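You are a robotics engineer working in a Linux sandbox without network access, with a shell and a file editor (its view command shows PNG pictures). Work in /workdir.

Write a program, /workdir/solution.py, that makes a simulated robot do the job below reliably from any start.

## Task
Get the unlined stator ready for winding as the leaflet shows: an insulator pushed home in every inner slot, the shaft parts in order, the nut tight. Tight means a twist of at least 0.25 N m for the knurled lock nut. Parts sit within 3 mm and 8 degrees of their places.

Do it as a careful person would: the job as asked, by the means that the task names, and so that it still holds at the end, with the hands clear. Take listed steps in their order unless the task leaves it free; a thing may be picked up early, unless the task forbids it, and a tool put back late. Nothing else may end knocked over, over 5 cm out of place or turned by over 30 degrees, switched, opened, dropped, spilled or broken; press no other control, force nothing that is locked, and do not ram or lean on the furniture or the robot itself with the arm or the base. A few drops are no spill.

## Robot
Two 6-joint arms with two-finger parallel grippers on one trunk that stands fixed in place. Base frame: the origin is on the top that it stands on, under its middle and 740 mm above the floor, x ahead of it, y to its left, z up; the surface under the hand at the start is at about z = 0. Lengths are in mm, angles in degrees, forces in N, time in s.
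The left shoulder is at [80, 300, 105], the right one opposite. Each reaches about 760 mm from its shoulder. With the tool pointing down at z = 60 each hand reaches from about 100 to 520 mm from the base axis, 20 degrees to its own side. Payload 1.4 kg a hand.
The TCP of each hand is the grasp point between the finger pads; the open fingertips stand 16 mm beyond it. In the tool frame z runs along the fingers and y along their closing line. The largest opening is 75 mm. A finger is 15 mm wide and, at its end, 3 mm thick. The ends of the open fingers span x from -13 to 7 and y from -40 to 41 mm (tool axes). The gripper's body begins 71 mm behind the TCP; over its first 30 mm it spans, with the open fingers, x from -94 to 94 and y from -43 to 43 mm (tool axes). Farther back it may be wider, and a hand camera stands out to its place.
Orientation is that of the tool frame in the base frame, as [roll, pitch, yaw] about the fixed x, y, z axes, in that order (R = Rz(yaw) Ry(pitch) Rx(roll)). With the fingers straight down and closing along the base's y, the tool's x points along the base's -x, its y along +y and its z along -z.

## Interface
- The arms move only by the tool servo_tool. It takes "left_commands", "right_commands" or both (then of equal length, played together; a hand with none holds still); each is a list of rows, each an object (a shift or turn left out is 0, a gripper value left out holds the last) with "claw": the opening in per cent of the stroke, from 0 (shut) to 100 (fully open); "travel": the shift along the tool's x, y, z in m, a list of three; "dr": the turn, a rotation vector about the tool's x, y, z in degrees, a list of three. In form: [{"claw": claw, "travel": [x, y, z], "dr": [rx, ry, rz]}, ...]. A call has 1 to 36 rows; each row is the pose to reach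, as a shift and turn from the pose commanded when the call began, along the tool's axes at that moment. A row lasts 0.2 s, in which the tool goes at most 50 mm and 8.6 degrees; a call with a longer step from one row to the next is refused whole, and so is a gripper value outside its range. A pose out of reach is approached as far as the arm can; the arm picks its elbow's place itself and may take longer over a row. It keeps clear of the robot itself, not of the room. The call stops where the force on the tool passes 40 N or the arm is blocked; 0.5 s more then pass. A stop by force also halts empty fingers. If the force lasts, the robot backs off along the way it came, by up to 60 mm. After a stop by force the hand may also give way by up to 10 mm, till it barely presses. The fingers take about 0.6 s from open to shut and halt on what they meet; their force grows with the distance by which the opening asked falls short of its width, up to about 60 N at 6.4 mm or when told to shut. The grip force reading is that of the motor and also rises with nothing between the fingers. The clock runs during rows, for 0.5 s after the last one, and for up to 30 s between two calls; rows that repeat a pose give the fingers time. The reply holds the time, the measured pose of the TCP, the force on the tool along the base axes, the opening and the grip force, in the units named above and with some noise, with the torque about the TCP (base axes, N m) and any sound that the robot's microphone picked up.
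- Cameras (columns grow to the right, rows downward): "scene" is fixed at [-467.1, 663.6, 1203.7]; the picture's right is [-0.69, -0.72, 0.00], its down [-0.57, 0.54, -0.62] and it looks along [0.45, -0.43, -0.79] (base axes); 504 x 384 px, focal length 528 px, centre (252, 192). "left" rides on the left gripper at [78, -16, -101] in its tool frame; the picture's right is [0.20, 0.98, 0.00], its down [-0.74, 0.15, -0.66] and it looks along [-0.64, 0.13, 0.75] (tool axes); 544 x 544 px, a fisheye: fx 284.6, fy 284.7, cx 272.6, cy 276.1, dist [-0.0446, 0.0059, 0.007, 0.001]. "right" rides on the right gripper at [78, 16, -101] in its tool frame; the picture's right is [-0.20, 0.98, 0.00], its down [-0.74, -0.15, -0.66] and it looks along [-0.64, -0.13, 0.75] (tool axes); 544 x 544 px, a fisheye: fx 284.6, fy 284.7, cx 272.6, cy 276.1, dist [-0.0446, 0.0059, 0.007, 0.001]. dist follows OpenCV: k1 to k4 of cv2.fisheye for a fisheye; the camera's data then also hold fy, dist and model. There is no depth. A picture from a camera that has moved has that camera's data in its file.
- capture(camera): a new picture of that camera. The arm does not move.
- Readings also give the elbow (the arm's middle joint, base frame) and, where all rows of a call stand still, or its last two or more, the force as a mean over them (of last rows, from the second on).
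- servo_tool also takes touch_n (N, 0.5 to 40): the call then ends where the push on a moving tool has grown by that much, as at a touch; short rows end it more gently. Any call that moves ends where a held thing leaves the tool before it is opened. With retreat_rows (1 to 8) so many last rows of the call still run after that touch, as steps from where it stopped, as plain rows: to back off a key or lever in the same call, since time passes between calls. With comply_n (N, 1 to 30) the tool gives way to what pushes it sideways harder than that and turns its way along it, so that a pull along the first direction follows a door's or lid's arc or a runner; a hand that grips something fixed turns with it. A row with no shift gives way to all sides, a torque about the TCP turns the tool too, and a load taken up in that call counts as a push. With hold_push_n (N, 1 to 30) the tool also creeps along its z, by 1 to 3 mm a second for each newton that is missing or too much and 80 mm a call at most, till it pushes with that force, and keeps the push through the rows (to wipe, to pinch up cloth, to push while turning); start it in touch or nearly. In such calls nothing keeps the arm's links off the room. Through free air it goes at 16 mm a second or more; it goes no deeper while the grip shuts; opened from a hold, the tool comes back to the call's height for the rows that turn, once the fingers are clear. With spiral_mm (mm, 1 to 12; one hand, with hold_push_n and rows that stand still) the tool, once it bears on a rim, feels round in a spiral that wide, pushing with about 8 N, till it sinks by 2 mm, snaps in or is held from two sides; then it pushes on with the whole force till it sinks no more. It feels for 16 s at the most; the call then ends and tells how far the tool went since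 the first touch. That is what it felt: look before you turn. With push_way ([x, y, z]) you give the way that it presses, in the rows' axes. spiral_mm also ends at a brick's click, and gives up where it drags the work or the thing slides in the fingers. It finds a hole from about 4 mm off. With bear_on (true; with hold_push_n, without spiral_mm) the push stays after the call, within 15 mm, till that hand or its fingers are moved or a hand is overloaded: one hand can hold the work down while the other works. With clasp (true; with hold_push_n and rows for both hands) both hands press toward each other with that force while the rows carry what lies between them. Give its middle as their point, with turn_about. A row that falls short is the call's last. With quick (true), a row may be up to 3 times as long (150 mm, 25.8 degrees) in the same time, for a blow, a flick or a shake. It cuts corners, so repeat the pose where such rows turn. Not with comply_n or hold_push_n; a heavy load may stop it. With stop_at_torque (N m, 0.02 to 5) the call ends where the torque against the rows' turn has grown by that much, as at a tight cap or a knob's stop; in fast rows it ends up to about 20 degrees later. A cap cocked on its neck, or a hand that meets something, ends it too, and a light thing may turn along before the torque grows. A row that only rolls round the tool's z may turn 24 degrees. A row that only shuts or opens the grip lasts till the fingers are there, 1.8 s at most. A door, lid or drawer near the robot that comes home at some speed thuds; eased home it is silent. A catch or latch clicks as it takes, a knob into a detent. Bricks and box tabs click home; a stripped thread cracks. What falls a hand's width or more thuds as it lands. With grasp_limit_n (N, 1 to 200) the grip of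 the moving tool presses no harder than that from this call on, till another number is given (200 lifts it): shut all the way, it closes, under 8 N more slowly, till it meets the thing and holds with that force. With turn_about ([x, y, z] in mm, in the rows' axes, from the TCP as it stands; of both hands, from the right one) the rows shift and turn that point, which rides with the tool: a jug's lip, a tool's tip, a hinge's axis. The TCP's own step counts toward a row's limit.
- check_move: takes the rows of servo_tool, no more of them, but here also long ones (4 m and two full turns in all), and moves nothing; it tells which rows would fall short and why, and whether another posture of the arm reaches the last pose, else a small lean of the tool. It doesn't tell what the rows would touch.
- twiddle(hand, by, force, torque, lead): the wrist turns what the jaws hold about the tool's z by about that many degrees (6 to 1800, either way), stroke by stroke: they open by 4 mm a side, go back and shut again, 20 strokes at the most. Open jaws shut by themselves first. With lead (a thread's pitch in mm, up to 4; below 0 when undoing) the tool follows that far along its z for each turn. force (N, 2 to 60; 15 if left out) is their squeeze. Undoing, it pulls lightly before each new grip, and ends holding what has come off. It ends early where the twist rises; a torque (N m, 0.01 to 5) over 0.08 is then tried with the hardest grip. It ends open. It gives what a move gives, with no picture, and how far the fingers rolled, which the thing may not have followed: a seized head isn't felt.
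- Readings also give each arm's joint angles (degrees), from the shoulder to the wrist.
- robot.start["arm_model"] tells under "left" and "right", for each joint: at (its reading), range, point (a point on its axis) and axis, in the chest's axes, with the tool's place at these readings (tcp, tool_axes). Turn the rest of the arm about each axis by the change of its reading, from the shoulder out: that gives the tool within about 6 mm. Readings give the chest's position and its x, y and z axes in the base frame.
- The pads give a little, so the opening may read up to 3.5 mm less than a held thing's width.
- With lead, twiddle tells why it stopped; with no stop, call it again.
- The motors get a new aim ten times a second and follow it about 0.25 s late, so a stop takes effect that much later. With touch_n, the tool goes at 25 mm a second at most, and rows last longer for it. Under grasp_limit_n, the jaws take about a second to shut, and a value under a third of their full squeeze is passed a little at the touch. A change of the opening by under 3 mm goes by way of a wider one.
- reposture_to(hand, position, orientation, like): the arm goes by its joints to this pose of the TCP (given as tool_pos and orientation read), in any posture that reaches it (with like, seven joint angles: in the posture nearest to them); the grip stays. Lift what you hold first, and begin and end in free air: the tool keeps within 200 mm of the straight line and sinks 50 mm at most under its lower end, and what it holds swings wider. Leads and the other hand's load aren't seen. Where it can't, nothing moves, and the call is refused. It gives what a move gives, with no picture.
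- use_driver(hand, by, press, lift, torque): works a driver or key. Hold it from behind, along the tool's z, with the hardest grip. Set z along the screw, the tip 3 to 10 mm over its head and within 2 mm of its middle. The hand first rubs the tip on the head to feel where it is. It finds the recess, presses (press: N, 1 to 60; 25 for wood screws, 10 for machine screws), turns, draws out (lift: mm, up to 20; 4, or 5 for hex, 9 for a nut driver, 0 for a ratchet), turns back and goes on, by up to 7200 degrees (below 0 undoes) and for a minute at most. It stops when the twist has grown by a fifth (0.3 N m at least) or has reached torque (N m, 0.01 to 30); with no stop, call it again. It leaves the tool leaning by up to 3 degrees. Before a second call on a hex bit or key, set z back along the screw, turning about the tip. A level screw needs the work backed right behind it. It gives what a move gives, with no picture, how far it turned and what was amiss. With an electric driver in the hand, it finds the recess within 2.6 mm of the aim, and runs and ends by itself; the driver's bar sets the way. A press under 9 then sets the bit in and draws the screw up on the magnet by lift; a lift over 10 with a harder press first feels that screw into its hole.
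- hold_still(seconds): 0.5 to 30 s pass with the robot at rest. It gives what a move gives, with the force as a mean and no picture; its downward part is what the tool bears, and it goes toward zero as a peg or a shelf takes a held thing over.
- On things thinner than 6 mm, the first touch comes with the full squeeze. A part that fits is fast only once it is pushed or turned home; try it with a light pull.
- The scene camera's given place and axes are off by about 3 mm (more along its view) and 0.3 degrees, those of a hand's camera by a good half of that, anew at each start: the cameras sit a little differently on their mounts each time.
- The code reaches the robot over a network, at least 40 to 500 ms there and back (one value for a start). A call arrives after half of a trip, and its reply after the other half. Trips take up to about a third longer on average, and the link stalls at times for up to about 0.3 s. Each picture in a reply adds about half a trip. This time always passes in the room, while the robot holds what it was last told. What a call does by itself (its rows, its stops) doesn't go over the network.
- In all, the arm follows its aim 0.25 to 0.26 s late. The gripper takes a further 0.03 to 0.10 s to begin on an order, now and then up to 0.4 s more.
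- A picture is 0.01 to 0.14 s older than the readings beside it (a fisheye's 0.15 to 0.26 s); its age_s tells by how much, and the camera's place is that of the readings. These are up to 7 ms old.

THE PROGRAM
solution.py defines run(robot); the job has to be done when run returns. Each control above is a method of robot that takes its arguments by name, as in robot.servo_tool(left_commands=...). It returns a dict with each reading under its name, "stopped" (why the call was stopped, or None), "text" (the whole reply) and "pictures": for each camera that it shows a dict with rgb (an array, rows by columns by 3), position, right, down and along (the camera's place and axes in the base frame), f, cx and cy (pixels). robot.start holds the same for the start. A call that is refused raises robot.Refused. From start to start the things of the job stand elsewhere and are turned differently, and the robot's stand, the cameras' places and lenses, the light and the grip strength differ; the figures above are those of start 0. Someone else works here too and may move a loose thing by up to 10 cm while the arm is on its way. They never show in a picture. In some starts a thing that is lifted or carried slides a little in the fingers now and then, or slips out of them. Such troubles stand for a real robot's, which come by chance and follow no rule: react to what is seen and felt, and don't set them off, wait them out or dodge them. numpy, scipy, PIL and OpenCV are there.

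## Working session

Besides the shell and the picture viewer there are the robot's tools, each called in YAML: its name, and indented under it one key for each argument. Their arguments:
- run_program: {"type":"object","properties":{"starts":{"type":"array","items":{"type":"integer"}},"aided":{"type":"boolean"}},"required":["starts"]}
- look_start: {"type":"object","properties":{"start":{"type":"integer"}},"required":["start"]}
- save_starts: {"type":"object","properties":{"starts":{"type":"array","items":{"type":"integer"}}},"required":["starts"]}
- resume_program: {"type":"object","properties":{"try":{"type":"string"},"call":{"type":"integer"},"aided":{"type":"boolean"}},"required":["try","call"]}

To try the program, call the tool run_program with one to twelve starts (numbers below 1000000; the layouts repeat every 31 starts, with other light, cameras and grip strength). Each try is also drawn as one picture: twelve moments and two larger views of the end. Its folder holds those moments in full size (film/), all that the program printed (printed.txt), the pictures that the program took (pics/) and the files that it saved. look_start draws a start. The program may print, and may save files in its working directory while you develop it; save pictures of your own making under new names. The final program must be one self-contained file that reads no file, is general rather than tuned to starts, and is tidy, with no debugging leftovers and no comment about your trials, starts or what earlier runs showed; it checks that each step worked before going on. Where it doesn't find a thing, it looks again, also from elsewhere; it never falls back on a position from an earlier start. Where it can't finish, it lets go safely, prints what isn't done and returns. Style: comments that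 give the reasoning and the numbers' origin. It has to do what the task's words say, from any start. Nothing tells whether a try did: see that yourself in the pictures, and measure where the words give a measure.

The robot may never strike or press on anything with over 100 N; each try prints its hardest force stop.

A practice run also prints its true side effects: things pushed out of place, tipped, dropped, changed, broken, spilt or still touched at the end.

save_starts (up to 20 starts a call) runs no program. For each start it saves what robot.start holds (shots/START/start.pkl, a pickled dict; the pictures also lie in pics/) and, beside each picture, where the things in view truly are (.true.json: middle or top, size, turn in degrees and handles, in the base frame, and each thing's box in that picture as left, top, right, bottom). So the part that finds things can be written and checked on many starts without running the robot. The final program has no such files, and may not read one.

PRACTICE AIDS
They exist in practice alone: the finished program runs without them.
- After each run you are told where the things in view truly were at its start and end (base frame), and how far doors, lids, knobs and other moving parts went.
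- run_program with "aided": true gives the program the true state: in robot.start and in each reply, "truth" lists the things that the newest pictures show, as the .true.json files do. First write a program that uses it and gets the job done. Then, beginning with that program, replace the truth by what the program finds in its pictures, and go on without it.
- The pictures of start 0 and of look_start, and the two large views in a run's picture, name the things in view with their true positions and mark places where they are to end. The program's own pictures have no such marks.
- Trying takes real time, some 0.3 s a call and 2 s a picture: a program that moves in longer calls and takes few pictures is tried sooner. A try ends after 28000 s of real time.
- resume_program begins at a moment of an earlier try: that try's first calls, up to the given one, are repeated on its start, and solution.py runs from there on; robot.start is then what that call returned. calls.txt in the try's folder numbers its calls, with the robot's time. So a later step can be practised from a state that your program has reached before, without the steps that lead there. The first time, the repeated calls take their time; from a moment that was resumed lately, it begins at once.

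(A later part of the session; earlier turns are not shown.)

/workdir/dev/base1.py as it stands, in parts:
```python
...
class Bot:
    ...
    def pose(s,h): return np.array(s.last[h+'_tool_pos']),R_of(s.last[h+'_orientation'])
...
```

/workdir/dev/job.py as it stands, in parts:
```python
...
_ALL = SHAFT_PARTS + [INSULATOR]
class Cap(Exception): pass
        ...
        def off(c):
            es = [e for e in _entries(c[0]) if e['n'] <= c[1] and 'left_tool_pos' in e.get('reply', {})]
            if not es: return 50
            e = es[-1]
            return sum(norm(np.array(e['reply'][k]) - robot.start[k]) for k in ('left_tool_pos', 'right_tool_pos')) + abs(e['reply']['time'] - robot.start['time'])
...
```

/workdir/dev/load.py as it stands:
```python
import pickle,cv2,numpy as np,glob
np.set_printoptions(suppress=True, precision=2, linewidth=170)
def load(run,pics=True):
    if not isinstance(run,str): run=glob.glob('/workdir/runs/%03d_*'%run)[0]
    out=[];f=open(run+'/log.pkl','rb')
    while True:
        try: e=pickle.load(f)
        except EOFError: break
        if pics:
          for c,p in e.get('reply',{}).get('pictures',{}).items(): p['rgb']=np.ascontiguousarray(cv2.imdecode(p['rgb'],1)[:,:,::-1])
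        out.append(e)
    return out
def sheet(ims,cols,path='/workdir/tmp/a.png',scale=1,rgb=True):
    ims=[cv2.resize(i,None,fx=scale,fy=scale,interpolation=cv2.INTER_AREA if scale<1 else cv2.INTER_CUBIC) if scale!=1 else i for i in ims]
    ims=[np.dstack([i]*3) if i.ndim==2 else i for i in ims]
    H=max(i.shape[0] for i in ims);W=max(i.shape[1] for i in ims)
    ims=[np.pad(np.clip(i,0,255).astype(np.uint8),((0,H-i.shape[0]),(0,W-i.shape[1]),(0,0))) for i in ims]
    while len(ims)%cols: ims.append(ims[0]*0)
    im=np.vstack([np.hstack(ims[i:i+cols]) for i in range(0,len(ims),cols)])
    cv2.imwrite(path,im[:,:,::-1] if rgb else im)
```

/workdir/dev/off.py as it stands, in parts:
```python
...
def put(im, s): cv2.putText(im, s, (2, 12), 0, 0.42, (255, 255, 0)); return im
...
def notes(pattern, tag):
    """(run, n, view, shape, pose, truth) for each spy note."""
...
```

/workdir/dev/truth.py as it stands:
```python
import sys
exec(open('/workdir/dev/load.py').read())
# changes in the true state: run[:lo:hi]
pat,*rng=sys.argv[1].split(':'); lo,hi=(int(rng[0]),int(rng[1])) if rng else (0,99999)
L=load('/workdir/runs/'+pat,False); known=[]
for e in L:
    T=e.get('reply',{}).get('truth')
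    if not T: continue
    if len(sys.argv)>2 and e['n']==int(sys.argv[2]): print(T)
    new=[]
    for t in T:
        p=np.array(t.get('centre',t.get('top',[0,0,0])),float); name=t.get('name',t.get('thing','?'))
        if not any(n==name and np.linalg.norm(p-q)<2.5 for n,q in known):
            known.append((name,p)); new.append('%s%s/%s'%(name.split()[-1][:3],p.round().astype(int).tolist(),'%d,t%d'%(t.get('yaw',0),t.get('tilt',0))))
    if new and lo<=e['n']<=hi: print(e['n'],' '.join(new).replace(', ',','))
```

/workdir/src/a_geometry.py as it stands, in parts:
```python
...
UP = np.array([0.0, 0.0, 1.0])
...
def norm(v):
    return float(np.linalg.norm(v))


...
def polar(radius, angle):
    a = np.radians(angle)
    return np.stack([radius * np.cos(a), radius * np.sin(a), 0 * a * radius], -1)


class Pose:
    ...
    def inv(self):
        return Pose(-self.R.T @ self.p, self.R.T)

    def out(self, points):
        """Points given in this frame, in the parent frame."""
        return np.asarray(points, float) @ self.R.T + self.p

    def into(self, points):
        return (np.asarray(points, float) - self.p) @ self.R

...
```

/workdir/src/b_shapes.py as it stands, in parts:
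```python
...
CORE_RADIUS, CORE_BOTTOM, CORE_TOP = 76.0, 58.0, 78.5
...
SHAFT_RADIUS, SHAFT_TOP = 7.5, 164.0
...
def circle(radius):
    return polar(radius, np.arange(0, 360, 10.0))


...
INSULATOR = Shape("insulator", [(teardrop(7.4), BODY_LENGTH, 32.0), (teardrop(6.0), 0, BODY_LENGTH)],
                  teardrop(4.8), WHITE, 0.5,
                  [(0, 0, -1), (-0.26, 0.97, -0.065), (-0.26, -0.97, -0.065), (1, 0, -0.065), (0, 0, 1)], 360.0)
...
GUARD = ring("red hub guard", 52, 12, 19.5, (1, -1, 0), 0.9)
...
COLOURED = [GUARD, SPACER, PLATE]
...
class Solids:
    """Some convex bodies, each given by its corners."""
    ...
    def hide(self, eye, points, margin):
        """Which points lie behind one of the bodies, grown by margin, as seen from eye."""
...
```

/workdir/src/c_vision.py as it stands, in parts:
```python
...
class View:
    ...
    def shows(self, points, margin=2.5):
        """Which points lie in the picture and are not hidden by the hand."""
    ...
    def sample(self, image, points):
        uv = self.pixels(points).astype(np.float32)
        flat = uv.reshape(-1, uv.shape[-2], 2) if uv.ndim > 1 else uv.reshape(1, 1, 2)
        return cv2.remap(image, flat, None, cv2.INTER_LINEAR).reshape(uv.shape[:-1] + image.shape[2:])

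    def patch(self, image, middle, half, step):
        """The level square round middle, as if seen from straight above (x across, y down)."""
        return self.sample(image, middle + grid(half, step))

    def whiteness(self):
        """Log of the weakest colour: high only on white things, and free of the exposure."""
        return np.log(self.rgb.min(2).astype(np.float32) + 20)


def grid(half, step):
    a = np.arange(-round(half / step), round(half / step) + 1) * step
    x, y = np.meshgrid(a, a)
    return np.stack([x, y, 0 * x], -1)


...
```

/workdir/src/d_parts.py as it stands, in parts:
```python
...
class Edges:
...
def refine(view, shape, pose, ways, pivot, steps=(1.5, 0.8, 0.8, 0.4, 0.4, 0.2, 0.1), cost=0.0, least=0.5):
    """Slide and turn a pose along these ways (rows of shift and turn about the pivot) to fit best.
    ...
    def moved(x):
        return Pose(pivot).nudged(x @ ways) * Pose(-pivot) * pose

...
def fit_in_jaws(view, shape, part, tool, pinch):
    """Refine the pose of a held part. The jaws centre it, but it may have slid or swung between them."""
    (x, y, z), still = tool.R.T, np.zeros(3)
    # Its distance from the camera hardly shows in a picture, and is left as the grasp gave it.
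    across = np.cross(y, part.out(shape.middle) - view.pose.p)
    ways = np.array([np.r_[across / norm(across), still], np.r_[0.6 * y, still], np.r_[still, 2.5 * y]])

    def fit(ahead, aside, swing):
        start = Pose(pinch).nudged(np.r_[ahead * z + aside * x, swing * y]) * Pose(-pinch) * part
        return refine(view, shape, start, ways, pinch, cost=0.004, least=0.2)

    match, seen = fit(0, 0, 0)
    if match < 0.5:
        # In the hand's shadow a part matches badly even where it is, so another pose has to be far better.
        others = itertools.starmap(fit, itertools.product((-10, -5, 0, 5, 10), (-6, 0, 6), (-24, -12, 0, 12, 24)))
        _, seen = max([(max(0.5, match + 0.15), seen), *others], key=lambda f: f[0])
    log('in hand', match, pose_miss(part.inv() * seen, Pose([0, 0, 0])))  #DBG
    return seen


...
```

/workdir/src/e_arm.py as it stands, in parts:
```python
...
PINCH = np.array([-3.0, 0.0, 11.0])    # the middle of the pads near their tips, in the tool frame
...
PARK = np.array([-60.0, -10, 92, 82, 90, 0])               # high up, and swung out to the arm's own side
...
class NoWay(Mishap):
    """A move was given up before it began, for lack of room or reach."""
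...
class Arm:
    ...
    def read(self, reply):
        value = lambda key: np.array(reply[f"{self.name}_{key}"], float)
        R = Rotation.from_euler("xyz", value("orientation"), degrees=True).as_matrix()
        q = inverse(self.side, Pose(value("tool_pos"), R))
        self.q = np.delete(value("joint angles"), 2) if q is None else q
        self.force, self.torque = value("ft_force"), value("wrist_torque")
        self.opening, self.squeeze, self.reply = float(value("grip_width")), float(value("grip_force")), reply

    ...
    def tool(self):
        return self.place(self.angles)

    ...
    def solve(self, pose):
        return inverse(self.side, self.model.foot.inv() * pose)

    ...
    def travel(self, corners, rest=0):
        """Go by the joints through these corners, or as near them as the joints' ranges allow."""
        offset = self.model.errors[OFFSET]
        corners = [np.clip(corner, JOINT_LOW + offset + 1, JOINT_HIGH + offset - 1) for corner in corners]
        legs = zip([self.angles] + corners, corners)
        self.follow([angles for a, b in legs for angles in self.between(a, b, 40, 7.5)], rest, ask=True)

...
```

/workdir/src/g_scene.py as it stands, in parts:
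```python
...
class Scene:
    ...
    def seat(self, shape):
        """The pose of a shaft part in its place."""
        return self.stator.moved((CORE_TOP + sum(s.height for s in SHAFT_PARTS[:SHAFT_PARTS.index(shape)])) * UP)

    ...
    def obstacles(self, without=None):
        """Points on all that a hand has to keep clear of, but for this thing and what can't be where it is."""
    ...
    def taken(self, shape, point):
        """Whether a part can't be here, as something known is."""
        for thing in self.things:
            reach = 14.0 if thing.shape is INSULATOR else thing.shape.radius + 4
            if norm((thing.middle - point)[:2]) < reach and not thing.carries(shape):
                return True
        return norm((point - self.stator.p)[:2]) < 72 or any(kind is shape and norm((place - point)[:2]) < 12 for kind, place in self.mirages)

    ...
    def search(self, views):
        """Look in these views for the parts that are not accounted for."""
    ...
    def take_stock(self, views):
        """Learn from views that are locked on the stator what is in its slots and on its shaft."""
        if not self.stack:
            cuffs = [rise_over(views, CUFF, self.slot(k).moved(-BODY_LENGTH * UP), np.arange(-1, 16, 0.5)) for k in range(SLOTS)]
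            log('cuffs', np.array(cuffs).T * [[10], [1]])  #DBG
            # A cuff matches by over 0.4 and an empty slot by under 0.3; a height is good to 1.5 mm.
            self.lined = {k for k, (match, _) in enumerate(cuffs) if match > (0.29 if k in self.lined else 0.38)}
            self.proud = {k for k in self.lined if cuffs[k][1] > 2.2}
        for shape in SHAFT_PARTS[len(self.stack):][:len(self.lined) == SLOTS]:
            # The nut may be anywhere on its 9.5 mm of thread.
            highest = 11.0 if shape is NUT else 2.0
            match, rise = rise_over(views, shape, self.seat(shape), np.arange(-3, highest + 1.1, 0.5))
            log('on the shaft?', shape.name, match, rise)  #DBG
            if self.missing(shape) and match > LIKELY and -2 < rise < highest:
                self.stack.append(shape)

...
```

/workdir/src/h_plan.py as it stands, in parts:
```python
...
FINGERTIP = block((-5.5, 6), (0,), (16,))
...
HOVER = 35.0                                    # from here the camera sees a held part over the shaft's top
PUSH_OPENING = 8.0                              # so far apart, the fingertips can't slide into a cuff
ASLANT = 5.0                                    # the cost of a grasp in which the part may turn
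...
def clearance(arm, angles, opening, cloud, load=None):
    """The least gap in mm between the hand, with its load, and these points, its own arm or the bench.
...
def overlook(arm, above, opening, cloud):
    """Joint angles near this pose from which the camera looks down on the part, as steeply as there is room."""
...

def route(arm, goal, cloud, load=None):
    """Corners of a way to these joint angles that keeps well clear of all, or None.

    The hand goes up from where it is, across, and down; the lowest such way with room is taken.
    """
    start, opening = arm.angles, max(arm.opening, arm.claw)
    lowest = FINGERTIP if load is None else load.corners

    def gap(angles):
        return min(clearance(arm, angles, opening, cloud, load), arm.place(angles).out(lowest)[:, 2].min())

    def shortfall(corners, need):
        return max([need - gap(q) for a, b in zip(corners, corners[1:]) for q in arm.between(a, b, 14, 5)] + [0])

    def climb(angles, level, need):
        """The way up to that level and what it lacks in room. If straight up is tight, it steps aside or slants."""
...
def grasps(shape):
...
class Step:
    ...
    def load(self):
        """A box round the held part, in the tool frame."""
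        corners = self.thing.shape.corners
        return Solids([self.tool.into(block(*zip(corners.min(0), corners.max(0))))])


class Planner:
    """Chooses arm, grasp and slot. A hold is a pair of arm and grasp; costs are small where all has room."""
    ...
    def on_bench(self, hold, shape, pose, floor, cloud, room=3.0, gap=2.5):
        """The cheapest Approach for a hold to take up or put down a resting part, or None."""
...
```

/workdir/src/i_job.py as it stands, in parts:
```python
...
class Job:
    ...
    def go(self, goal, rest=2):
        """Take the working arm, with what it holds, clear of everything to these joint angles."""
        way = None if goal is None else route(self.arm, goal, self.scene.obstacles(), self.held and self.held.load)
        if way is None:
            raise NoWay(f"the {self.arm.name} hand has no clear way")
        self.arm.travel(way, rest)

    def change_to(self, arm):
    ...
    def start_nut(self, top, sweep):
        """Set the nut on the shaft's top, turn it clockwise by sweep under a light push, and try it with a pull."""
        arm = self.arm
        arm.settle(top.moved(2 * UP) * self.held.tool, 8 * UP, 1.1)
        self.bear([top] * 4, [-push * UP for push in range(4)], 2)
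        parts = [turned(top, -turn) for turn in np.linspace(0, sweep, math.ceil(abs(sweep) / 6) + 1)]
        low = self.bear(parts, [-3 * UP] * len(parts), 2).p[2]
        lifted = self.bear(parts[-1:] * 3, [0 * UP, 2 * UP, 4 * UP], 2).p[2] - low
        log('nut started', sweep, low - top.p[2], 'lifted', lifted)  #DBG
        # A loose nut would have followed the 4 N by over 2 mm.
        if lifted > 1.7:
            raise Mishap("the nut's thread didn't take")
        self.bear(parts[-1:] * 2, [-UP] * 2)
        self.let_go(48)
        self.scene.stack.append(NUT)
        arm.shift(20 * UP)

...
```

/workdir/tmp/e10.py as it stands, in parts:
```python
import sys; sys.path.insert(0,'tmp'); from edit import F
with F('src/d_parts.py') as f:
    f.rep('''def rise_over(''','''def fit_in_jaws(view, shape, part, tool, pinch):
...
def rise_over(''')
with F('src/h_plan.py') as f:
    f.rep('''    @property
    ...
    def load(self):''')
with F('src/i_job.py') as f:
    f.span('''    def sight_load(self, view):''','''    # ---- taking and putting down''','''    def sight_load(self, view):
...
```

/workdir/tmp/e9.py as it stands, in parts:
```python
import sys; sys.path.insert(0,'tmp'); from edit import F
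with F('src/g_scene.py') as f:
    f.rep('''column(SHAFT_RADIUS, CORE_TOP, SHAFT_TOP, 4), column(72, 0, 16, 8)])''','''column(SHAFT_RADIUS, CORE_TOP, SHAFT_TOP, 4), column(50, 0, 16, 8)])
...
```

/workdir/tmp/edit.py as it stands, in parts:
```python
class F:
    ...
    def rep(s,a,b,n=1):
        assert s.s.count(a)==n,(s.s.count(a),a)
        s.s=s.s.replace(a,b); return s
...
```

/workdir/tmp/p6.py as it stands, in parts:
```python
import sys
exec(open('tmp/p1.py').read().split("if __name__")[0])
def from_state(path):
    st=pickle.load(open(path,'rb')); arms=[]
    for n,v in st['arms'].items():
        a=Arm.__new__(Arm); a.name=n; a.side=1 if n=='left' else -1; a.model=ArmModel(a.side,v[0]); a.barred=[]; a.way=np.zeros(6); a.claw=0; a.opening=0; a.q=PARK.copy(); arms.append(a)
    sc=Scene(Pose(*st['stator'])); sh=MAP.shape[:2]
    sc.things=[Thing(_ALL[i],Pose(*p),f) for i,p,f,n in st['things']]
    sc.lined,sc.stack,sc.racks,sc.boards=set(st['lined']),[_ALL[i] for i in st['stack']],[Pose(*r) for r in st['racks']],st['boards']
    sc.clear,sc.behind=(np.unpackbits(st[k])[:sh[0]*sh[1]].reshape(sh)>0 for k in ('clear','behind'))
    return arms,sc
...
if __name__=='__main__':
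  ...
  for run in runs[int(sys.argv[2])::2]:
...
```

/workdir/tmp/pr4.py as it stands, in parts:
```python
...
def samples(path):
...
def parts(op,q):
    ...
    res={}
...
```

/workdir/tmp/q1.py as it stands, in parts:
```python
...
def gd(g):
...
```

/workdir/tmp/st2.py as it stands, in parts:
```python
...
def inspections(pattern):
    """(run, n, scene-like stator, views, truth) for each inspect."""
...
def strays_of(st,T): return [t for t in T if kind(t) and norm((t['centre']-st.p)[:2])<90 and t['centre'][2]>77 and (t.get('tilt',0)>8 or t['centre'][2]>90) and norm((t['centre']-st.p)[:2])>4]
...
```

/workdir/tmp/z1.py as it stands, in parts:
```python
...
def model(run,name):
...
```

```bash
cd /workdir; cat > tmp/pr5.py <<'E'
exec(open('tmp/pr4.py').read().split("if __name__")[0])
B,OK=samples('runs/025_start0/probe.pkl'); G=collections.defaultdict(list)
for op,q in B:
    r=parts(op,q); k=min(r,key=r.get); G[k].append(r[k])
for k,v in sorted(G.items()): print(k,len(v),np.percentile(v,[0,10,50,90,100]))
for run in sorted(glob.glob('runs/028*')):
    L=load(run,False); cl={}
    for e in L:
        if e['call']=='check_move':
            for k,v in e['args'].items(): cl[e['n']]=round(v[0]['claw']*.75),e['reply']['text']
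    for m in re.finditer(r'(\d+) barred (\w+) \[(.*?)\]',open(run+'/printed.txt').read()):
        q=np.array(m[3].split(),float); op,t=cl[int(m[1])]; r=parts(op,q); k=sorted(r,key=r.get)[:3]
        print(run[-2:],m[1],op,q,[('-'.join(x),round(r[x])) for x in k],re.search(r'meet ([^;]*)',t)[1],re.search(r'short by ([\d.]+)',t)[1])
E
python3 tmp/pr5.py
```

```text
('drum', 'cam') 30 [-13.  -8.  -5.   3.   7.]
('drum', 'fing') 55 [-1. -0.  3.  6.  9.]
('drum', 'palm') 52 [-11.  -4.  -0.   4.  10.]
('drum', 'stalk') 16 [-12. -11.  -3.   2.   7.]
('foot', 'cam') 4 [-8. -8. -5.  4.  7.]
('foot', 'fing') 68 [-4. -2.  3.  8. 99.]
('foot', 'palm') 4 [-4. -4. -3.  1.  2.]
('hous', 'cam') 3 [-14. -13.  -9.  -7.  -7.]
('upper', 'cam') 33 [-10.  -6.  -2.   4.  10.]
('upper', 'stalk') 1 [-7. -7. -7. -7. -7.]
42 408 29 [ 10. -37. 144.  64.  88. -33.] [('upper-cam', 5), ('upper-stalk', 6), ('drum-stalk', 7)] the robot's body 10.0
55 571 67 [ 85.  12. 111.  35.  98.  24.] [('foot-fing', 99), ('foot-palm', 99), ('foot-wrist', 99)] the robot's body 12.0
59 494 66 [102. -21. 136.  67.  93. -31.] [('foot-fing', 6), ('upper-cam', 20), ('upper-stalk', 21)] the robot's body 11.0
59 495 66 [100. -25. 137.  66.  90. -33.] [('foot-fing', 7), ('upper-cam', 18), ('drum-cam', 19)] the robot's body 11.0
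59 496 66 [105. -15. 133.  69.  95. -28.] [('foot-fing', 9), ('upper-cam', 19), ('upper-stalk', 27)] the robot's body 8.0
59 500 66 [ 95.  -4. 134.  63.  93.  -2.] [('upper-cam', 3), ('foot-fing', 5), ('drum-cam', 11)] the robot's body 5.0
59 502 66 [ 98. -30. 139.  65.  88. -34.] [('foot-fing', 6), ('drum-cam', 14), ('upper-cam', 16)] the robot's body 10.0
59 507 66 [ 96. -26. 144.  56.  90. -38.] [('foot-fing', -1), ('drum-cam', 18), ('drum-stalk', 20)] the robot's body 5.0
59 512 66 [100. -22. 144.  55.  90. -32.] [('foot-fing', 0), ('drum-cam', 10), ('drum-stalk', 10)] the robot's body 5.0
```

```bash
cd /workdir; export OMP_NUM_THREADS=1; cat > tmp/q3.py <<'E'
import sys
exec(open('tmp/q1.py').read())
np.set_printoptions(suppress=True, precision=0, linewidth=200)
arms,sc=from_state(sys.argv[1]); pl=Planner(sc,arms); sh=_ALL[int(sys.argv[2])]
for t in sc.things:
    if t.shape is not sh: continue
    cloud=sc.obstacles(t); print(t.middle,t.pose.R[2],t.floor)
    for a in arms:
        for g in grasps(sh):
            w=pl.on_bench((a,g),sh,t.pose,t.floor,cloud,3.0,float(sys.argv[3]))
            if w is None: continue
            q=a.solve(w.tool); a.claw=a.opening=g.opening
            ov=overlook(a,w.tool.moved(w.far),g.opening,cloud); r=None if ov is None else route(a,ov,cloud)
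            print(a.name,gd(g),'cost %.1f'%w.cost,q,'gap %.1f'%clearance(a,q,g.opening,cloud),'far',w.far,'ov',ov,'%.1f'%clearance(a,ov,g.opening,cloud),'route',r is not None)
E
python3 tmp/q3.py runs/028_start59/state_493.pkl 0 -2.5; python3 tmp/q3.py runs/028_start33/state_455.pkl 5 -2.5; ls runs/028_start57/state_* runs/028_start33/state_* | tail -30 | tr '\n' ' '
```

```text
[ 47. 164.   6.] [0. 0. 1.] 0.0
left 0/12 cost 2.5 [ 93. -30. 149.  51.  82. -38.] gap 1.1 far [ 0.  0. 45.] ov [ 93. -32. 140.  63.  82. -38.] 10.3 route True
left 0/16 cost 3.3 [ 90. -34. 151.  51.  79. -41.] gap -0.1 far [ 0.  0. 45.] ov [ 90. -36. 141.  62.  79. -41.] 8.7 route True
left 0/20 cost 4.1 [102. -25. 147.  63. 109. 102.] gap -1.2 far [ 0.  0. 45.] ov [101. -28. 138.  74. 109. 102.] 8.4 route True
left 0/28 cost 4.1 [  74.  -22.  146.   64.   63. -108.] gap -0.8 far [ 0.  0. 45.] ov [  74.  -25.  137.   76.   63. -108.] 8.6 route True
left 0/8 cost 2.6 [ 96. -26. 148.  52.  85. -35.] gap 1.1 far [ 0.  0. 45.] ov [ 96. -29. 138.  64.  85. -35.] 9.5 route True
left 0/4 cost 1.5 [ 99. -22. 146.  53.  87. -33.] gap 3.3 far [ 0.  0. 45.] ov [ 99. -25. 137.  65.  87. -33.] 8.7 route True
left 0/0 cost 1.1 [101. -18. 144.  54.  90. -31.] gap 5.6 far [ 0.  0. 45.] ov [101. -21. 135.  66.  90. -31.] 7.8 route True
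left 0/6 cost 1.6 [104. -11. 140.  56.  92. -28.] gap 3.6 far [ 0.  0. 45.] ov [104. -15. 132.  68.  92. -28.] 9.4 route True
left 0/12 cost 1.6 [ 94.  -2. 135.  59.  90.  -2.] gap 4.2 far [ 0.  0. 45.] ov [ 94.  -6. 127.  71.  90.  -2.] 8.9 route True
left 0/18 cost 2.8 [113.  -1. 136.  60.  99. -30.] gap 1.7 far [ 0.  0. 45.] ov [113.  -6. 129.  72.  99. -30.] 10.3 route True
left 0/24 cost 2.1 [120.   2. 136.  61. 103. -34.] gap 4.2 far [-18.  -8.  45.] ov [123.   1. 126.  74. 102. -31.] 15.9 route True
left 0/33 cost 1.5 [123.  11. 132.  65. 107. -29.] gap 8.6 far [-27. -12.  45.] ov [127.  11. 121.  78. 105. -25.] 23.0 route True
right 0/12 cost 4.5 [ 91.  46.  63.  72. 102.  91.] gap -2.1 far [ 0.  0. 45.] ov [ 91.  46.  52.  82. 102.  91.] -1.8 route True
right 0/16 cost 4.2 [ 91.  45.  63.  71.  74. -89.] gap -1.4 far [ 0.  0. 45.] ov [ 90.  45.  53.  82.  74. -90.] 2.2 route True
right 0/20 cost 4.2 [ 89.  46.  63.  72.  70. -91.] gap -1.2 far [ 0.  0. 45.] ov [ 89.  46.  52.  82.  70. -91.] -0.4 route True
right 0/28 cost 4.2 [ 90.  28.  95.  31.  81. -16.] gap -0.8 far [  7. -23.  45.] ov [ 89.  20.  95.  38.  81. -17.] 6.4 route True
right 0/8 cost 4.3 [90. 45. 63. 71. 98. 90.] gap -1.5 far [ 0.  0. 45.] ov [90. 45. 53. 82. 98. 90.] 3.0 route True
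right 0/4 cost 4.4 [88. 46. 64. 71. 94. 88.] gap -1.7 far [ 0.  0. 45.] ov [88. 45. 53. 81. 94. 88.] 3.0 route True
right 0/36 cost 3.1 [ 89.  22. 106.  17.  78. -15.] gap 1.5 far [ 10. -31.  45.] ov [ 87.  14. 105.  29.  78. -17.] 18.5 route True
[137. 312.  16.] [0. 0. 1.] 0.0
left 45/24 cost 7.3 [-40. -11. 144.  70.  83.  18.] gap 1.8 far [10. 17. 45.] ov [-42. -11. 133.  82.  84.  16.] 11.1 route True
left 74/44 cost 5.3 [-67.   8. 143.  71.  76.  16.] gap -1.8 far [ 1. 43. 45.] ov [-71.   9. 128.  85.  79.  13.] 15.0 route True
runs/028_start33/state_751.pkl runs/028_start57/state_120.pkl runs/028_start57/state_157.pkl runs/028_start57/state_181.pkl runs/028_start57/state_207.pkl runs/028_start57/state_231.pkl runs/028_start57/state_259.pkl runs/028_start57/state_283.pkl runs/028_start57/state_306.pkl runs/028_start57/state_331.pkl runs/028_start57/state_359.pkl runs/028_start57/state_385.pkl runs/028_start57/state_412.pkl runs/028_start57/state_436.pkl runs/028_start57/state_458.pkl runs/028_start57/state_490.pkl runs/028_start57/state_514.pkl runs/028_start57/state_524.pkl runs/028_start57/state_534.pkl runs/028_start57/state_556.pkl runs/028_start57/state_578.pkl runs/028_start57/state_596.pkl runs/028_start57/state_615.pkl runs/028_start57/state_634.pkl runs/028_start57/state_653.pkl runs/028_start57/state_678.pkl runs/028_start57/state_695.pkl runs/028_start57/state_721.pkl runs/028_start57/state_809.pkl runs/028_start57/state_897.pkl 
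```

```bash
cd /workdir; export OMP_NUM_THREADS=1; cat > tmp/q4.py <<'E'
import sys
exec(open('tmp/q1.py').read())
np.set_printoptions(suppress=True, precision=0, linewidth=200)
path='runs/028_start59/state_493.pkl'
arms,sc=from_state(path); pl=Planner(sc,arms); st=pickle.load(open(path,'rb')); print(st['arm'])
for a in arms: a.q=st['arms'][a.name][1].copy(); print(a.name,a.q)
a=arms[0]; t=[t for t in sc.things if t.shape is GUARD][0]; cloud=sc.obstacles(t)
g=grasps(GUARD)[12]; w=pl.on_bench((a,g),GUARD,t.pose,t.floor,cloud,3.0,2.5); a.claw=a.opening=g.opening
ov=overlook(a,w.tool.moved(w.far),g.opening,cloud); print(ov, route(a,ov,sc.obstacles()))
a.opening=75; print(route(a,ov,sc.obstacles()), clearance(a,ov,75,sc.obstacles()))
a.q=PARK.copy(); r=route(a,ov,sc.obstacles()); print(r)
for x in r: print(x,clearance(a,x,75,sc.obstacles()))
E
python3 tmp/q4.py; python3 tmp/q3.py runs/028_start57/state_897.pkl 5 2.5 | cut -c1-60;  python3 tmp/q3.py runs/028_start33/state_751.pkl 5 -2.5 | cut -c1-60; grep -A1 cuffs runs/028_start46/printed.txt
```

```text
left
left [ 51.  -9.  96.  66. 102.  77.]
right [-60. -11.  92.  82.  89.   1.]
[127.  11. 121.  78. 105. -25.] None
None 20.18374307927693
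[array([146., -31., 117.,  85., 130.,  -0.]), array([134., -16., 116.,  85., 115., -14.]), array([128.,   0., 118.,  84., 107., -22.]), array([127.,  11., 121.,  78., 105., -25.])]
[146. -31. 117.  85. 130.  -0.] 16.887892938539068
[134. -16. 116.  85. 115. -14.] 18.94946819031577
[128.   0. 118.  84. 107. -22.] 26.551025881731704
[127.  11. 121.  78. 105. -25.] 20.18374307927693
[272. 227.  16.] [ 0.  0. -1.] 0.0
[110. 277.   6.] [ 0. -1.  0.] 0.0
    300 cuffs [[ 5.7  6.2  7.8  3.3  1.1  1.1  0.9  3.3  7.3  6.   2.8  1.8  0.6  5.5]
 [ 0.  -0.5 -0.5 15.5 15.  -1.   9.5 15.  -0.5  0.5 15.5 11.  15.5  1. ]]
--
    548 cuffs [[ 5.8  6.4  6.5  7.9  8.6  8.7  8.4  7.8  7.   6.2  5.2  5.6  2.9  5.4]
 [-1.   0.  -1.   0.5  0.5  0.   0.5 -1.   0.  -1.  -1.  -0.5  1.   0.5]]
--
    557 cuffs [[ 5.8  6.2  6.5  8.   8.6  8.7  8.4  7.8  7.   6.1  5.2  5.6  2.8  5.5]
 [ 0.  -1.   0.   0.5  1.5 -0.5  1.  -1.   0.  -1.   0.  -0.5  0.5  0. ]]
--
    654 cuffs [[ 8.1  6.3  5.5  8.3  7.8  7.6  8.7  9.1  8.8  8.8  8.7  8.8  8.   7.2]
 [ 1.   0.  -1.   0.  -0.5 -0.5 -0.5  1.5  0.  -1.   0.  -0.5 -1.   0. ]]
--
    663 cuffs [[ 8.   6.1  5.6  8.2  7.8  7.7  8.7  9.1  8.8  8.7  8.7  8.7  7.9  7.1]
 [ 1.   0.  -1.   0.  -1.   0.5 -0.5  1.5  0.   2.5  0.  -0.5 -1.   0. ]]
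--
    681 cuffs [[ 7.9  6.2  5.3  8.3  7.7  7.6  8.8  9.1  8.9  8.7  8.7  8.8  8.   7.1]
 [ 0.5  0.  -1.   0.  -0.5  0.   1.   1.5  2.   2.5  0.5 -0.5 -0.5 -0.5]]
--
    699 cuffs [[ 7.8  6.6  5.5  8.2  7.5  7.6  8.6  9.   8.9  8.8  8.7  8.8  8.1  7.2]
 [ 0.5  0.  -1.   0.5 -0.5  0.5  0.   0.   1.5  3.   0.5 -0.5 -1.  -0.5]]
```

```bash
cd /workdir; awk '$1>=540 && $1<=600 || /^STEP n=5[3-9]/' runs/028_start44/printed.txt | grep -v settle | cut -c1-150 | head -48; python3 dev/truth.py 028_start44:540:590; for s in 55:612:650 61:660:700; do IFS=: read a b c <<< "$s"; awk -v b=$b -v c=$c '$1>=b && $1<=c' runs/028_start$a/printed.txt | grep -v 'settle\|wind' | cut -c1-130;  python3 dev/truth.py 028_start$s; done
```

```text
STEP n=532 t=783 red hub guard [ 120.7 -163.1    6. ] up left yaw 0 lean 36 -> None
    544 width 48.9 52.0
    548 lock 9 [-0.5  0.1  0.3]
    548 in hand 0.7 [ 0.4 -0.1  3.4  0.   3.2 -0. ]
    551 upright [ 4.9 -0.5  2.9 -0.2 -1.7  0.4]
    552 lower 9.1 [ 4.3 -0.3  2.6 -0.6 -1.8  0.5]
    553 stir [ 8.2 -1.8  2.9 -0.8 -2.4  0.5]
    554 MISHAP the red hub guard didn't go down the shaft
    559 lock 8 [-0.6 -0.3  0.2]
    559 in hand 0.71 [-0.5 -0.7 -0.   0.   2.  -0. ]
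    562 upright [ 4.4 -1.   2.6 -0.5 -1.7  0.5]
    563 lower 9.36 [ 4.1 -0.9  2.5 -1.1 -1.4 -0. ]
    564 stir [ 5.8 -3.6  2.7 -1.5 -1.9 -0.2]
    565 MISHAP the red hub guard didn't go down the shaft
    570 lock 7 [-0.8  0.1  0.2]
    570 in hand 0.79 [-0.1 -1.4 -0.   0.   0.2 -0. ]
    573 upright [ 5.  -1.4  2.5 -0.5 -1.6  0.4]
    574 lower 9.52 [ 4.8 -1.4  2.4 -1.4 -1.9  0.1]
    575 stir [ 6.8 -4.2  2.9 -1.8 -2.4 -0. ]
    576 MISHAP the red hub guard didn't go down the shaft
    581 in hand 0.86 [ 0.1  0.3  0.  -0.  -0.2  0. ]
    584 put down [-0.1 -0.7  1.8 -0.1  0.1  0.1]
STEP n=587 t=875 red hub guard [147.9 -68.7   6. ] up left yaw 0 lean 28 -> None
    590 match 0.98
    590 close look True [6.8 3.9 0.  0.  0.  0. ]
    595 width 49.0 52.0
    599 lock 9 [1.1 0.5 0.2]
    599 in hand 0.86 [-0.5 -0.1 -0.5  0.   1.  -0. ]
544 gua[119,-168,6]/-125,t1
545 gua[118,-167,23]/-125,t0
547 gua[293,-12,189]/-45,t1
550 gua[288,-11,173]/-46,t15
551 gua[295,-15,172]/-45,t6
553 gua[297,-18,172]/-44,t5
554 gua[298,-17,175]/-44,t5
556 gua[300,-16,192]/-44,t5
558 gua[293,-10,187]/-20,t3
561 gua[289,-8,173]/-20,t16
562 gua[297,-10,172]/-19,t6
564 gua[298,-13,172]/-19,t6
565 gua[299,-12,177]/-19,t6
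567 gua[300,-12,194]/-20,t6
580 gua[157,-66,52]/-5,t3
583 gua[156,-65,11]/-5,t3
584 gua[156,-65,6]/-5,t1
    615 match 0.79
    615 close look True [-0.9 -1.   0.   0.   0.   0. ]
    618 width 34.0 36.0
    622 lock 8 [-1.6  0.9 -0.1]
    622 in hand 0.35 [-0.4  0.2 -0.1  0.   1.5 -0. ]
    629 nut started 116.63 -1.87 lifted 1.71
    629 MISHAP the nut's thread didn't take
    633 MISHAP the right arm stopped: stopped in row 10 (right hand): the held thing left the tool; the commanded pose is now the 
    644 inspect 3 [[-0.2 -0.1 -0.1]
    644 on the shaft? lock nut 0.77 7.0
    647 lock 9 [-0.8  0.4  0.1]
    662 match 0.68
    662 close look True [ 0.3 -2.3  0.   0.   0.   0. ]
    669 width 35.0 36.0
    673 lock 7 [-1.  -1.   0.8]
    673 in hand 0.46 [ 0.1  0.3 -0.6  0.  -1.5 -0. ]
    679 nut started 137.43 -2.41 lifted 11.14
    679 MISHAP the nut's thread didn't take
    684 lock 8 [-0.   0.7 -0.3]
    684 in hand 0.71 [-0.2 -0.  -0.1 -0.   0.5  0. ]
    692 nut started 137.43 -3.12 lifted 1.3
    698 lock 9 [0.  0.2 0.4]
```

```bash
cd /workdir; grep -H "nut started" runs/0*/printed.txt | sed 's/runs.//; s/.printed.txt://' | awk '{print $1,$5,$6,$8}' | tr '\n' ';'; echo; cat tmp/ih.py; grep -h "upright\|wiggled" runs/028*/printed.txt | wc -l
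```

```text
024_start6 110.8 -1.22 0.57;027_start32 106.57 -2.37 1.02;027_start38 106.5 -1.57 16.61;027_start38 106.5 -2.69 -0.1;027_start40 109.02 -0.97 0.14;027_start45 138.61 -2.2 1.13;027_start48 121.3 -3.09 1.04;027_start50 131.83 -0.13 10.39;027_start50 131.83 -0.49 11.2;027_start50 131.83 -0.73 9.0;027_start50 131.83 -3.68 0.79;027_start60 90.84 -1.36 1.5;028_start42 123.74 -2.89 0.98;028_start44 114.35 -2.07 0.29;028_start46 109.52 -1.64 0.93;028_start49 65.22 -1.94 0.5;028_start51 117.79 -2.42 0.72;028_start54 117.46 -3.21 0.8;028_start55 116.63 -1.87 1.71;028_start58 118.91 -2.41 0.93;028_start61 137.43 -2.41 11.14;028_start61 137.43 -3.12 1.3;
exec(open('dev/off.py').read())
ims=[]
want={'53':(407,542,555,572),'60':(505,608,319),'50':(263,557,724,755),'38':(604,576),'52':(461,),'45':(432,)}
for r,ns in want.items():
  for run,n,view,shape,part,tr in notes('027_start'+r,'prior'):
    if n not in ns: continue
    t0=time.time()
    tool=view.pose*view.arm.model.seat.inv(); x,y,z=tool.R.T; still=np.zeros(3); pinch=tool.out(PINCH)
    across=np.cross(y,part.out(shape.middle)-view.pose.p)
    ways=np.array([np.r_[across/norm(across),still],np.r_[0.6*y,still],np.r_[still,2.5*y]])
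    m,p=refine(view,shape,part,ways,pinch,cost=0.004,least=0.2)
    res=[]
    for dz,dx,sw in itertools.product((-10,-5,0,5,10),(-6,0,6),(-24,-12,0,12,24)):
        q=Pose(pinch).nudged(np.r_[dz*z+dx*x,sw*y])*Pose(-pinch)*part
        res.append((*refine(view,shape,q,ways,pinch,cost=0.004,least=0.2),(dz,dx,sw)))
    res.sort(key=lambda r:-r[0]); b=res[0]
    print(r,n,shape.name[:5],'%.2f'%m,'->',[(round(k[0],2),k[2]) for k in res[:3]],'best',pose_miss(part.inv()*b[1],Pose([0,0,0])).round(1),'truth',None if tr is None else (part.R.T@(tr['centre']-part.out(shape.middle))).round(1),'%.1fs'%(time.time()-t0))
    u=np.round(view.pixels(part.out(shape.middle)))
    ims.append(np.vstack([put(overlay(view,shape,p,55,2,base=u),'%s:%d %.2f'%(r,n,m)),put(overlay(view,shape,b[1],55,2,base=u),'%.2f'%b[0])]))
sheet(ims,8)
291
```

```bash
cd /workdir; export OMP_NUM_THREADS=1; cat > tmp/ih2.py <<'E'
exec(open('dev/off.py').read())
np.set_printoptions(suppress=True, precision=1, linewidth=200)
D=[]
for pat in ('027*','028*'):
  for run,n,view,shape,part,tr in notes(pat,'prior'):
    if part.p[2]<100: continue
    if shape is INSULATOR and n%3: continue
    D.append((run,n,view,shape,part,tr))
def fit(view,shape,part,depth):
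    tool=view.pose*view.arm.model.seat.inv(); x,y,z=tool.R.T; still=np.zeros(3); pinch=tool.out(PINCH)
    across=np.cross(y,part.out(shape.middle)-view.pose.p); across/=norm(across)
    ways=[np.r_[across,still],np.r_[0.6*y,still],np.r_[still,2.5*y]]+[np.r_[depth*np.cross(across,y),still]]*(depth>0)
    return refine(view,shape,part,np.array(ways),pinch,cost=0.004,least=0.2)
R=collections.defaultdict(list)
for run,n,view,shape,part,tr in D:
    if tr is None: continue
    row=[]
    for depth in (0,1.0,1.6):
        m,p=fit(view,shape,part,depth); e=p.out(shape.middle)-tr['centre']; row+=[m,norm(e[:2]),e[2]]
    R[shape.name].append(row)
    if max(row[1::3])>3 and shape is not INSULATOR: print(run,n,shape.name[:5],np.array(row).round(2).tolist())
for k,v in R.items(): v=np.array(v); print(k,len(v),'rms xy',np.sqrt((v[:,1::3]**2).mean(0)),'z mean',v[:,2::3].mean(0),'z sd',v[:,2::3].std(0))
E
python3 tmp/ih2.py
```

```text
027_start60 660 red h [0.75, 3.16, 0.11, 0.78, 1.9, -0.84, 0.79, 1.09, -1.68]
028_start44 548 red h [0.7, 7.18, 2.18, 0.71, 6.21, 1.8, 0.72, 5.27, 1.44]
028_start44 559 red h [0.7, 7.73, 2.37, 0.83, 5.4, 1.7, 0.83, 3.79, 1.01]
028_start44 570 red h [0.79, 7.29, 1.29, 0.82, 5.95, 0.94, 0.82, 5.03, 0.69]
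028_start44 621 brass [0.75, 3.04, 0.26, 0.8, 0.77, -0.5, 0.82, 0.69, -0.81]
028_start49 591 brass [0.77, 3.36, -0.89, 0.82, 1.57, -1.62, 0.83, 0.96, -1.84]
insulator 128 rms xy [1.8 1.8 1.8] z mean [-1.2 -1.  -0.7] z sd [0.9 1.  1.4]
red hub guard 20 rms xy [3.2 2.5 2.3] z mean [-0.1 -0.9 -1.4] z sd [1.  1.1 1.2]
brass spacer 17 rms xy [1.7 1.3 1.4] z mean [-0.6 -1.  -1.2] z sd [0.5 0.5 0.4]
```

```bash
cd /workdir; cat tmp/st2.py; cat tmp/edit.py
```

```text
exec(open('dev/off.py').read())
def inspections(pattern):
    """(run, n, scene-like stator, views, truth) for each inspect."""
    for run in sorted(glob.glob('/workdir/runs/'+pattern)):
        L=load(run,pics=False); caps=[]; groups={}
        for e in L:
            if e['call']=='capture': caps.append(e)
            if e['call']=='note' and e.get('tag')=='inspect':
                a=_A(); a.name=e['arm']; a.side=1 if a.name=='left' else -1; a.model=ArmModel(a.side,e['errors']); a.opening=e['opening']
                cam=Pose(*e['cam'])
                c=min([c for c in caps[-7:] if a.name in c['reply']['pictures']],key=lambda c:norm(np.array(c['reply']['pictures'][a.name]['position'])-cam.p)+100*norm(np.array(c['reply']['pictures'][a.name]['right'])-cam.R[:,0])+1e-3*(e['n']-c['n']))
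                p=dict(c['reply']['pictures'][a.name]); p['rgb']=np.ascontiguousarray(cv2.imdecode(p['rgb'],1)[:,:,::-1])
                v=View(p,a,Stance(a.side,HOME,np.zeros(6))); v.pose=cam
                g=groups.setdefault(e['n'],[Pose(*e['pose']).moved(-CORE_TOP*UP),[],{}]); g[1].append(v)
                for t in c['reply'].get('truth',[]): g[2][t['name'],tuple(t['centre'])]=t
        for n,(st,views,T) in groups.items(): yield os.path.basename(run),n,st,views,list(T.values())
def strays_of(st,T): return [t for t in T if kind(t) and norm((t['centre']-st.p)[:2])<90 and t['centre'][2]>77 and (t.get('tilt',0)>8 or t['centre'][2]>90) and norm((t['centre']-st.p)[:2])>4]
if __name__=='__main__':
  ims=[]
  for run,n,st,views,T in inspections('027_start5[36]'):
    S=strays_of(st,T); print(run,n,len(views),[(t['centre'],t['yaw'],t['tilt'],t['size']) for t in S])
    if n in (430,623,511):
        for v in views: ims.append(put(cv2.resize(cv2.getRectSubPix(v.rgb,(220,220),tuple(map(float,v.pixels(st.p+CORE_TOP*UP)))),None,fx=1.6,fy=1.6,interpolation=cv2.INTER_CUBIC),'%d'%n))
        ims.append(cv2.resize(np.clip((views[0].patch(views[0].whiteness(),st.p+95*UP,90,1.)-3.8)*150,0,255),(352,352)))
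  sheet(ims,4)
class F:
    def __init__(s,path): s.path='/workdir/'+path; s.s=open(s.path).read()
    def rep(s,a,b,n=1):
        assert s.s.count(a)==n,(s.s.count(a),a)
        s.s=s.s.replace(a,b); return s
    def span(s,a,b,new):
        i=s.s.index(a); j=len(s.s) if b is None else s.s.index(b,i)
        s.s=s.s[:i]+new+s.s[j:]; return s
    def __enter__(s): return s
    def __exit__(s,t,*a):
        if t is None: open(s.path,'w').write(s.s)
```

```bash
cd /workdir; export OMP_NUM_THREADS=1; cp -r src src_bak4; cat > tmp/e11.py <<'E'
import sys; sys.path.insert(0,'tmp')
from edit import F
with F('src/h_plan.py') as f:
    f.rep("PUSH_OPENING = 8.0                              # so far apart, the fingertips can't slide into a cuff",
          "PUSH_OPENING = 4.0                              # both tips are then too wide for a cuff, and too close for its wall")
with F('src/i_job.py') as f:
    f.rep('''        way = None if goal is None else route(self.arm, goal, self.scene.obstacles(), self.held and self.held.load)
        if way is None:
            raise NoWay(f"the {self.arm.name} hand has no clear way")
        self.arm.travel(way, rest)
''','''        arm, cloud, load = self.arm, self.scene.obstacles(), self.held and self.held.load
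        way = None if goal is None else route(arm, arm.angles, goal, cloud, load)
        if way is None and goal is not None:
            legs = route(arm, arm.angles, PARK, cloud, load), route(arm, PARK, goal, cloud, load)
            way = None if None in legs else legs[0] + legs[1]
        if way is None:
            raise NoWay(f"the {arm.name} hand has no clear way")
        arm.travel(way, rest)
''')
    f.rep('''        # A loose nut would have followed the 4 N by over 2 mm.
        if lifted > 1.7:''','''        # Under these 4 N the hand gives by up to 2 mm, and it rises by 9 mm with a loose nut.
        if lifted > 4.0:''')
with F('src/h_plan.py') as f:
    f.rep('''def route(arm, goal, cloud, load=None):
    """Corners of a way to these joint angles that keeps well clear of all, or None.

    The hand goes up from where it is, across, and down; the lowest such way with room is taken.
    """
    start, opening = arm.angles, max(arm.opening, arm.claw)
    lowest = FINGERTIP if load is None else load.corners
''','''def route(arm, start, goal, cloud, load=None):
    """Corners of a way between these joint angles that keeps well clear of all, or None.

    The hand goes up, across, and down; the lowest such way with room is taken.
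    """
    opening, lowest = max(arm.opening, arm.claw), FINGERTIP if load is None else load.corners
''')
with F('src/g_scene.py') as f:
    f.rep('''            # A cuff matches by over 0.4 and an empty slot by under 0.3; a height is good to 1.5 mm.
            self.lined = {k for k, (match, _) in enumerate(cuffs) if match > (0.29 if k in self.lined else 0.38)}
            self.proud = {k for k in self.lined if cuffs[k][1] > 2.2}
''','''            # A cuff mostly matches by over 0.5, and an empty slot by under 0.35, or under 0.23 low down.
            # Seen from one side only, a height may be out by 3 mm.
            self.lined = {k for k, (match, rise) in enumerate(cuffs) if match > (0.24 if k in self.lined and rise < 3.2 else 0.38)}
            self.proud = {k for k in self.lined if cuffs[k][1] > 3.2}
''')
with F('src/d_parts.py') as f:
    f.rep('''    # Its distance from the camera hardly shows in a picture, and is left as the grasp gave it.
    across = np.cross(y, part.out(shape.middle) - view.pose.p)
    ways = np.array([np.r_[across / norm(across), still], np.r_[0.6 * y, still], np.r_[still, 2.5 * y]])
''','''    across = np.cross(y, part.out(shape.middle) - view.pose.p)
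    across /= norm(across)
    # Its distance from the camera shows only in its size, and that only if its outline is large and clear.
    ways = np.array([np.r_[across, still], np.r_[0.6 * y, still], np.r_[still, 2.5 * y]]
                    + [np.r_[1.6 * np.cross(across, y), still]] * (shape in COLOURED))
''')
E
python3 tmp/e11.py; grep -n "route(" tmp/p1.py; sed -i 's/route(\([a-z.]*\),/route(\1,\1.angles,/g' tmp/p1.py tmp/q3.py; grep -n "route(" tmp/p1.py tmp/q3.py | cut -c1-200
cat > tmp/st3.py <<'E'
exec(open('tmp/st2.py').read().split("if __name__")[0])
STEP=2.0
VOX=np.array([grid(84,STEP)+z*UP for z in np.arange(81,116,STEP)])
SHAFT=Solids([np.r_[polar(SHAFT_RADIUS,np.arange(0,360,30.))+CORE_TOP*UP,polar(SHAFT_RADIUS,np.arange(0,360,30.))+SHAFT_TOP*UP]])
def carve(st,views):
    P=st.out(VOX); L=[]
    for v in views:
        w=cv2.GaussianBlur(v.whiteness(),(0,0),0.7)
        face=v.patch(w,st.p+CORE_TOP*UP,52,1.0); dark,white=np.percentile(face,(25,98))
        s=(v.sample(w,P.reshape(-1,P.shape[2],3)).reshape(P.shape[:-1])-dark)/(white-dark)
        hid=SHAFT.hide(st.into(v.pose.p),VOX.reshape(-1,3),1.0).reshape(s.shape)|~v.shows(P)
        L.append(np.where(hid,np.nan,s))
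    return np.array(L)
if __name__=='__main__':
  ims=[]
  for run,n,st,views,T in inspections('027_start5[36]'):
    if n not in (228,430,623,511): continue
    S=strays_of(st,T); t0=time.time(); L=carve(st,views); m=np.nan_to_num(np.nanmin(L,0))*(np.isfinite(L).sum(0)>=2)
    from scipy.ndimage import uniform_filter
    sm=uniform_filter(np.clip(m,0,0.7),(3,5,5)); i=np.unravel_index(sm.argmax(),sm.shape)
    print(run,n,[(t['centre'],t['yaw'],t['tilt']) for t in S],st.out(VOX[i]).round(),sm.max().round(2),time.time()-t0)
    for z in (1,3,5,7,9,12):
        im=cv2.resize(np.clip(m[z]*255,0,255),None,fx=3,fy=3,interpolation=cv2.INTER_NEAREST); im=np.dstack([im]*3).astype(np.uint8)
        for t in S: p=(st.into(t['centre'])[:2]+84)/2*3+1; cv2.circle(im,tuple(p.astype(int)),3,(255,0,0),-1)
        ims.append(put(im,'%d z%d'%(n,VOX[z,0,0,2])))
  sheet(ims,6)
E
python3 tmp/st3.py 2>&1 | grep -v Warn
```

```text
12:            a.opening=st.grasp.opening;up=overlook(a,tool.moved(far),a.opening,cloud);r=route(a,up,sc.obstacles()) if up is not None else None
14:            a.q=a.reading_for(up if up is not None else PARK);g=raised(a,tool.moved(far));flag+='' if route(a,g,sc.obstacles()) else ' NOROUTE0';a.q=a.reading_for(a.solve(tool.moved(near)));a.opening=st.grasp.width
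22:            r=route(a,g,sc.obstacles(),load);flag+='' if r else ' NOROUTE2'
tmp/p1.py:12:            a.opening=st.grasp.opening;up=overlook(a,tool.moved(far),a.opening,cloud);r=route(a,a.angles,up,sc.obstacles()) if up is not None else None
tmp/p1.py:14:            a.q=a.reading_for(up if up is not None else PARK);g=raised(a,tool.moved(far));flag+='' if route(a,a.angles,g,sc.obstacles()) else ' NOROUTE0';a.q=a.reading_for(a.solve(tool.mo
tmp/p1.py:22:            r=route(a,a.angles,g,sc.obstacles(),load);flag+='' if r else ' NOROUTE2'
tmp/q3.py:13:            ov=overlook(a,w.tool.moved(w.far),g.opening,cloud); r=None if ov is None else route(a,a.angles,ov,cloud)
  S=strays_of(st,T); t0=time.time(); L=carve(st,views); m=np.nan_to_num(np.nanmin(L,0))*(np.isfinite(L).sum(0)>=2)
027_start53 228 [] [369.  96. 115.] 0.7 0.5518074035644531
027_start53 430 [([288.0, 42.0, 92.0], -156.0, 35)] [369.  82. 115.] 0.7 0.4846305847167969
027_start53 623 [([275.0, 68.0, 90.0], -50.0, 63), ([294.0, 33.0, 84.0], -140.0, 86)] [300.  19.  85.] 0.7 0.45833897590637207
027_start56 511 [([311.0, 424.0, 95.0], -119.0, 86)] [303. 424. 101.] 0.7 0.47620725631713867
```

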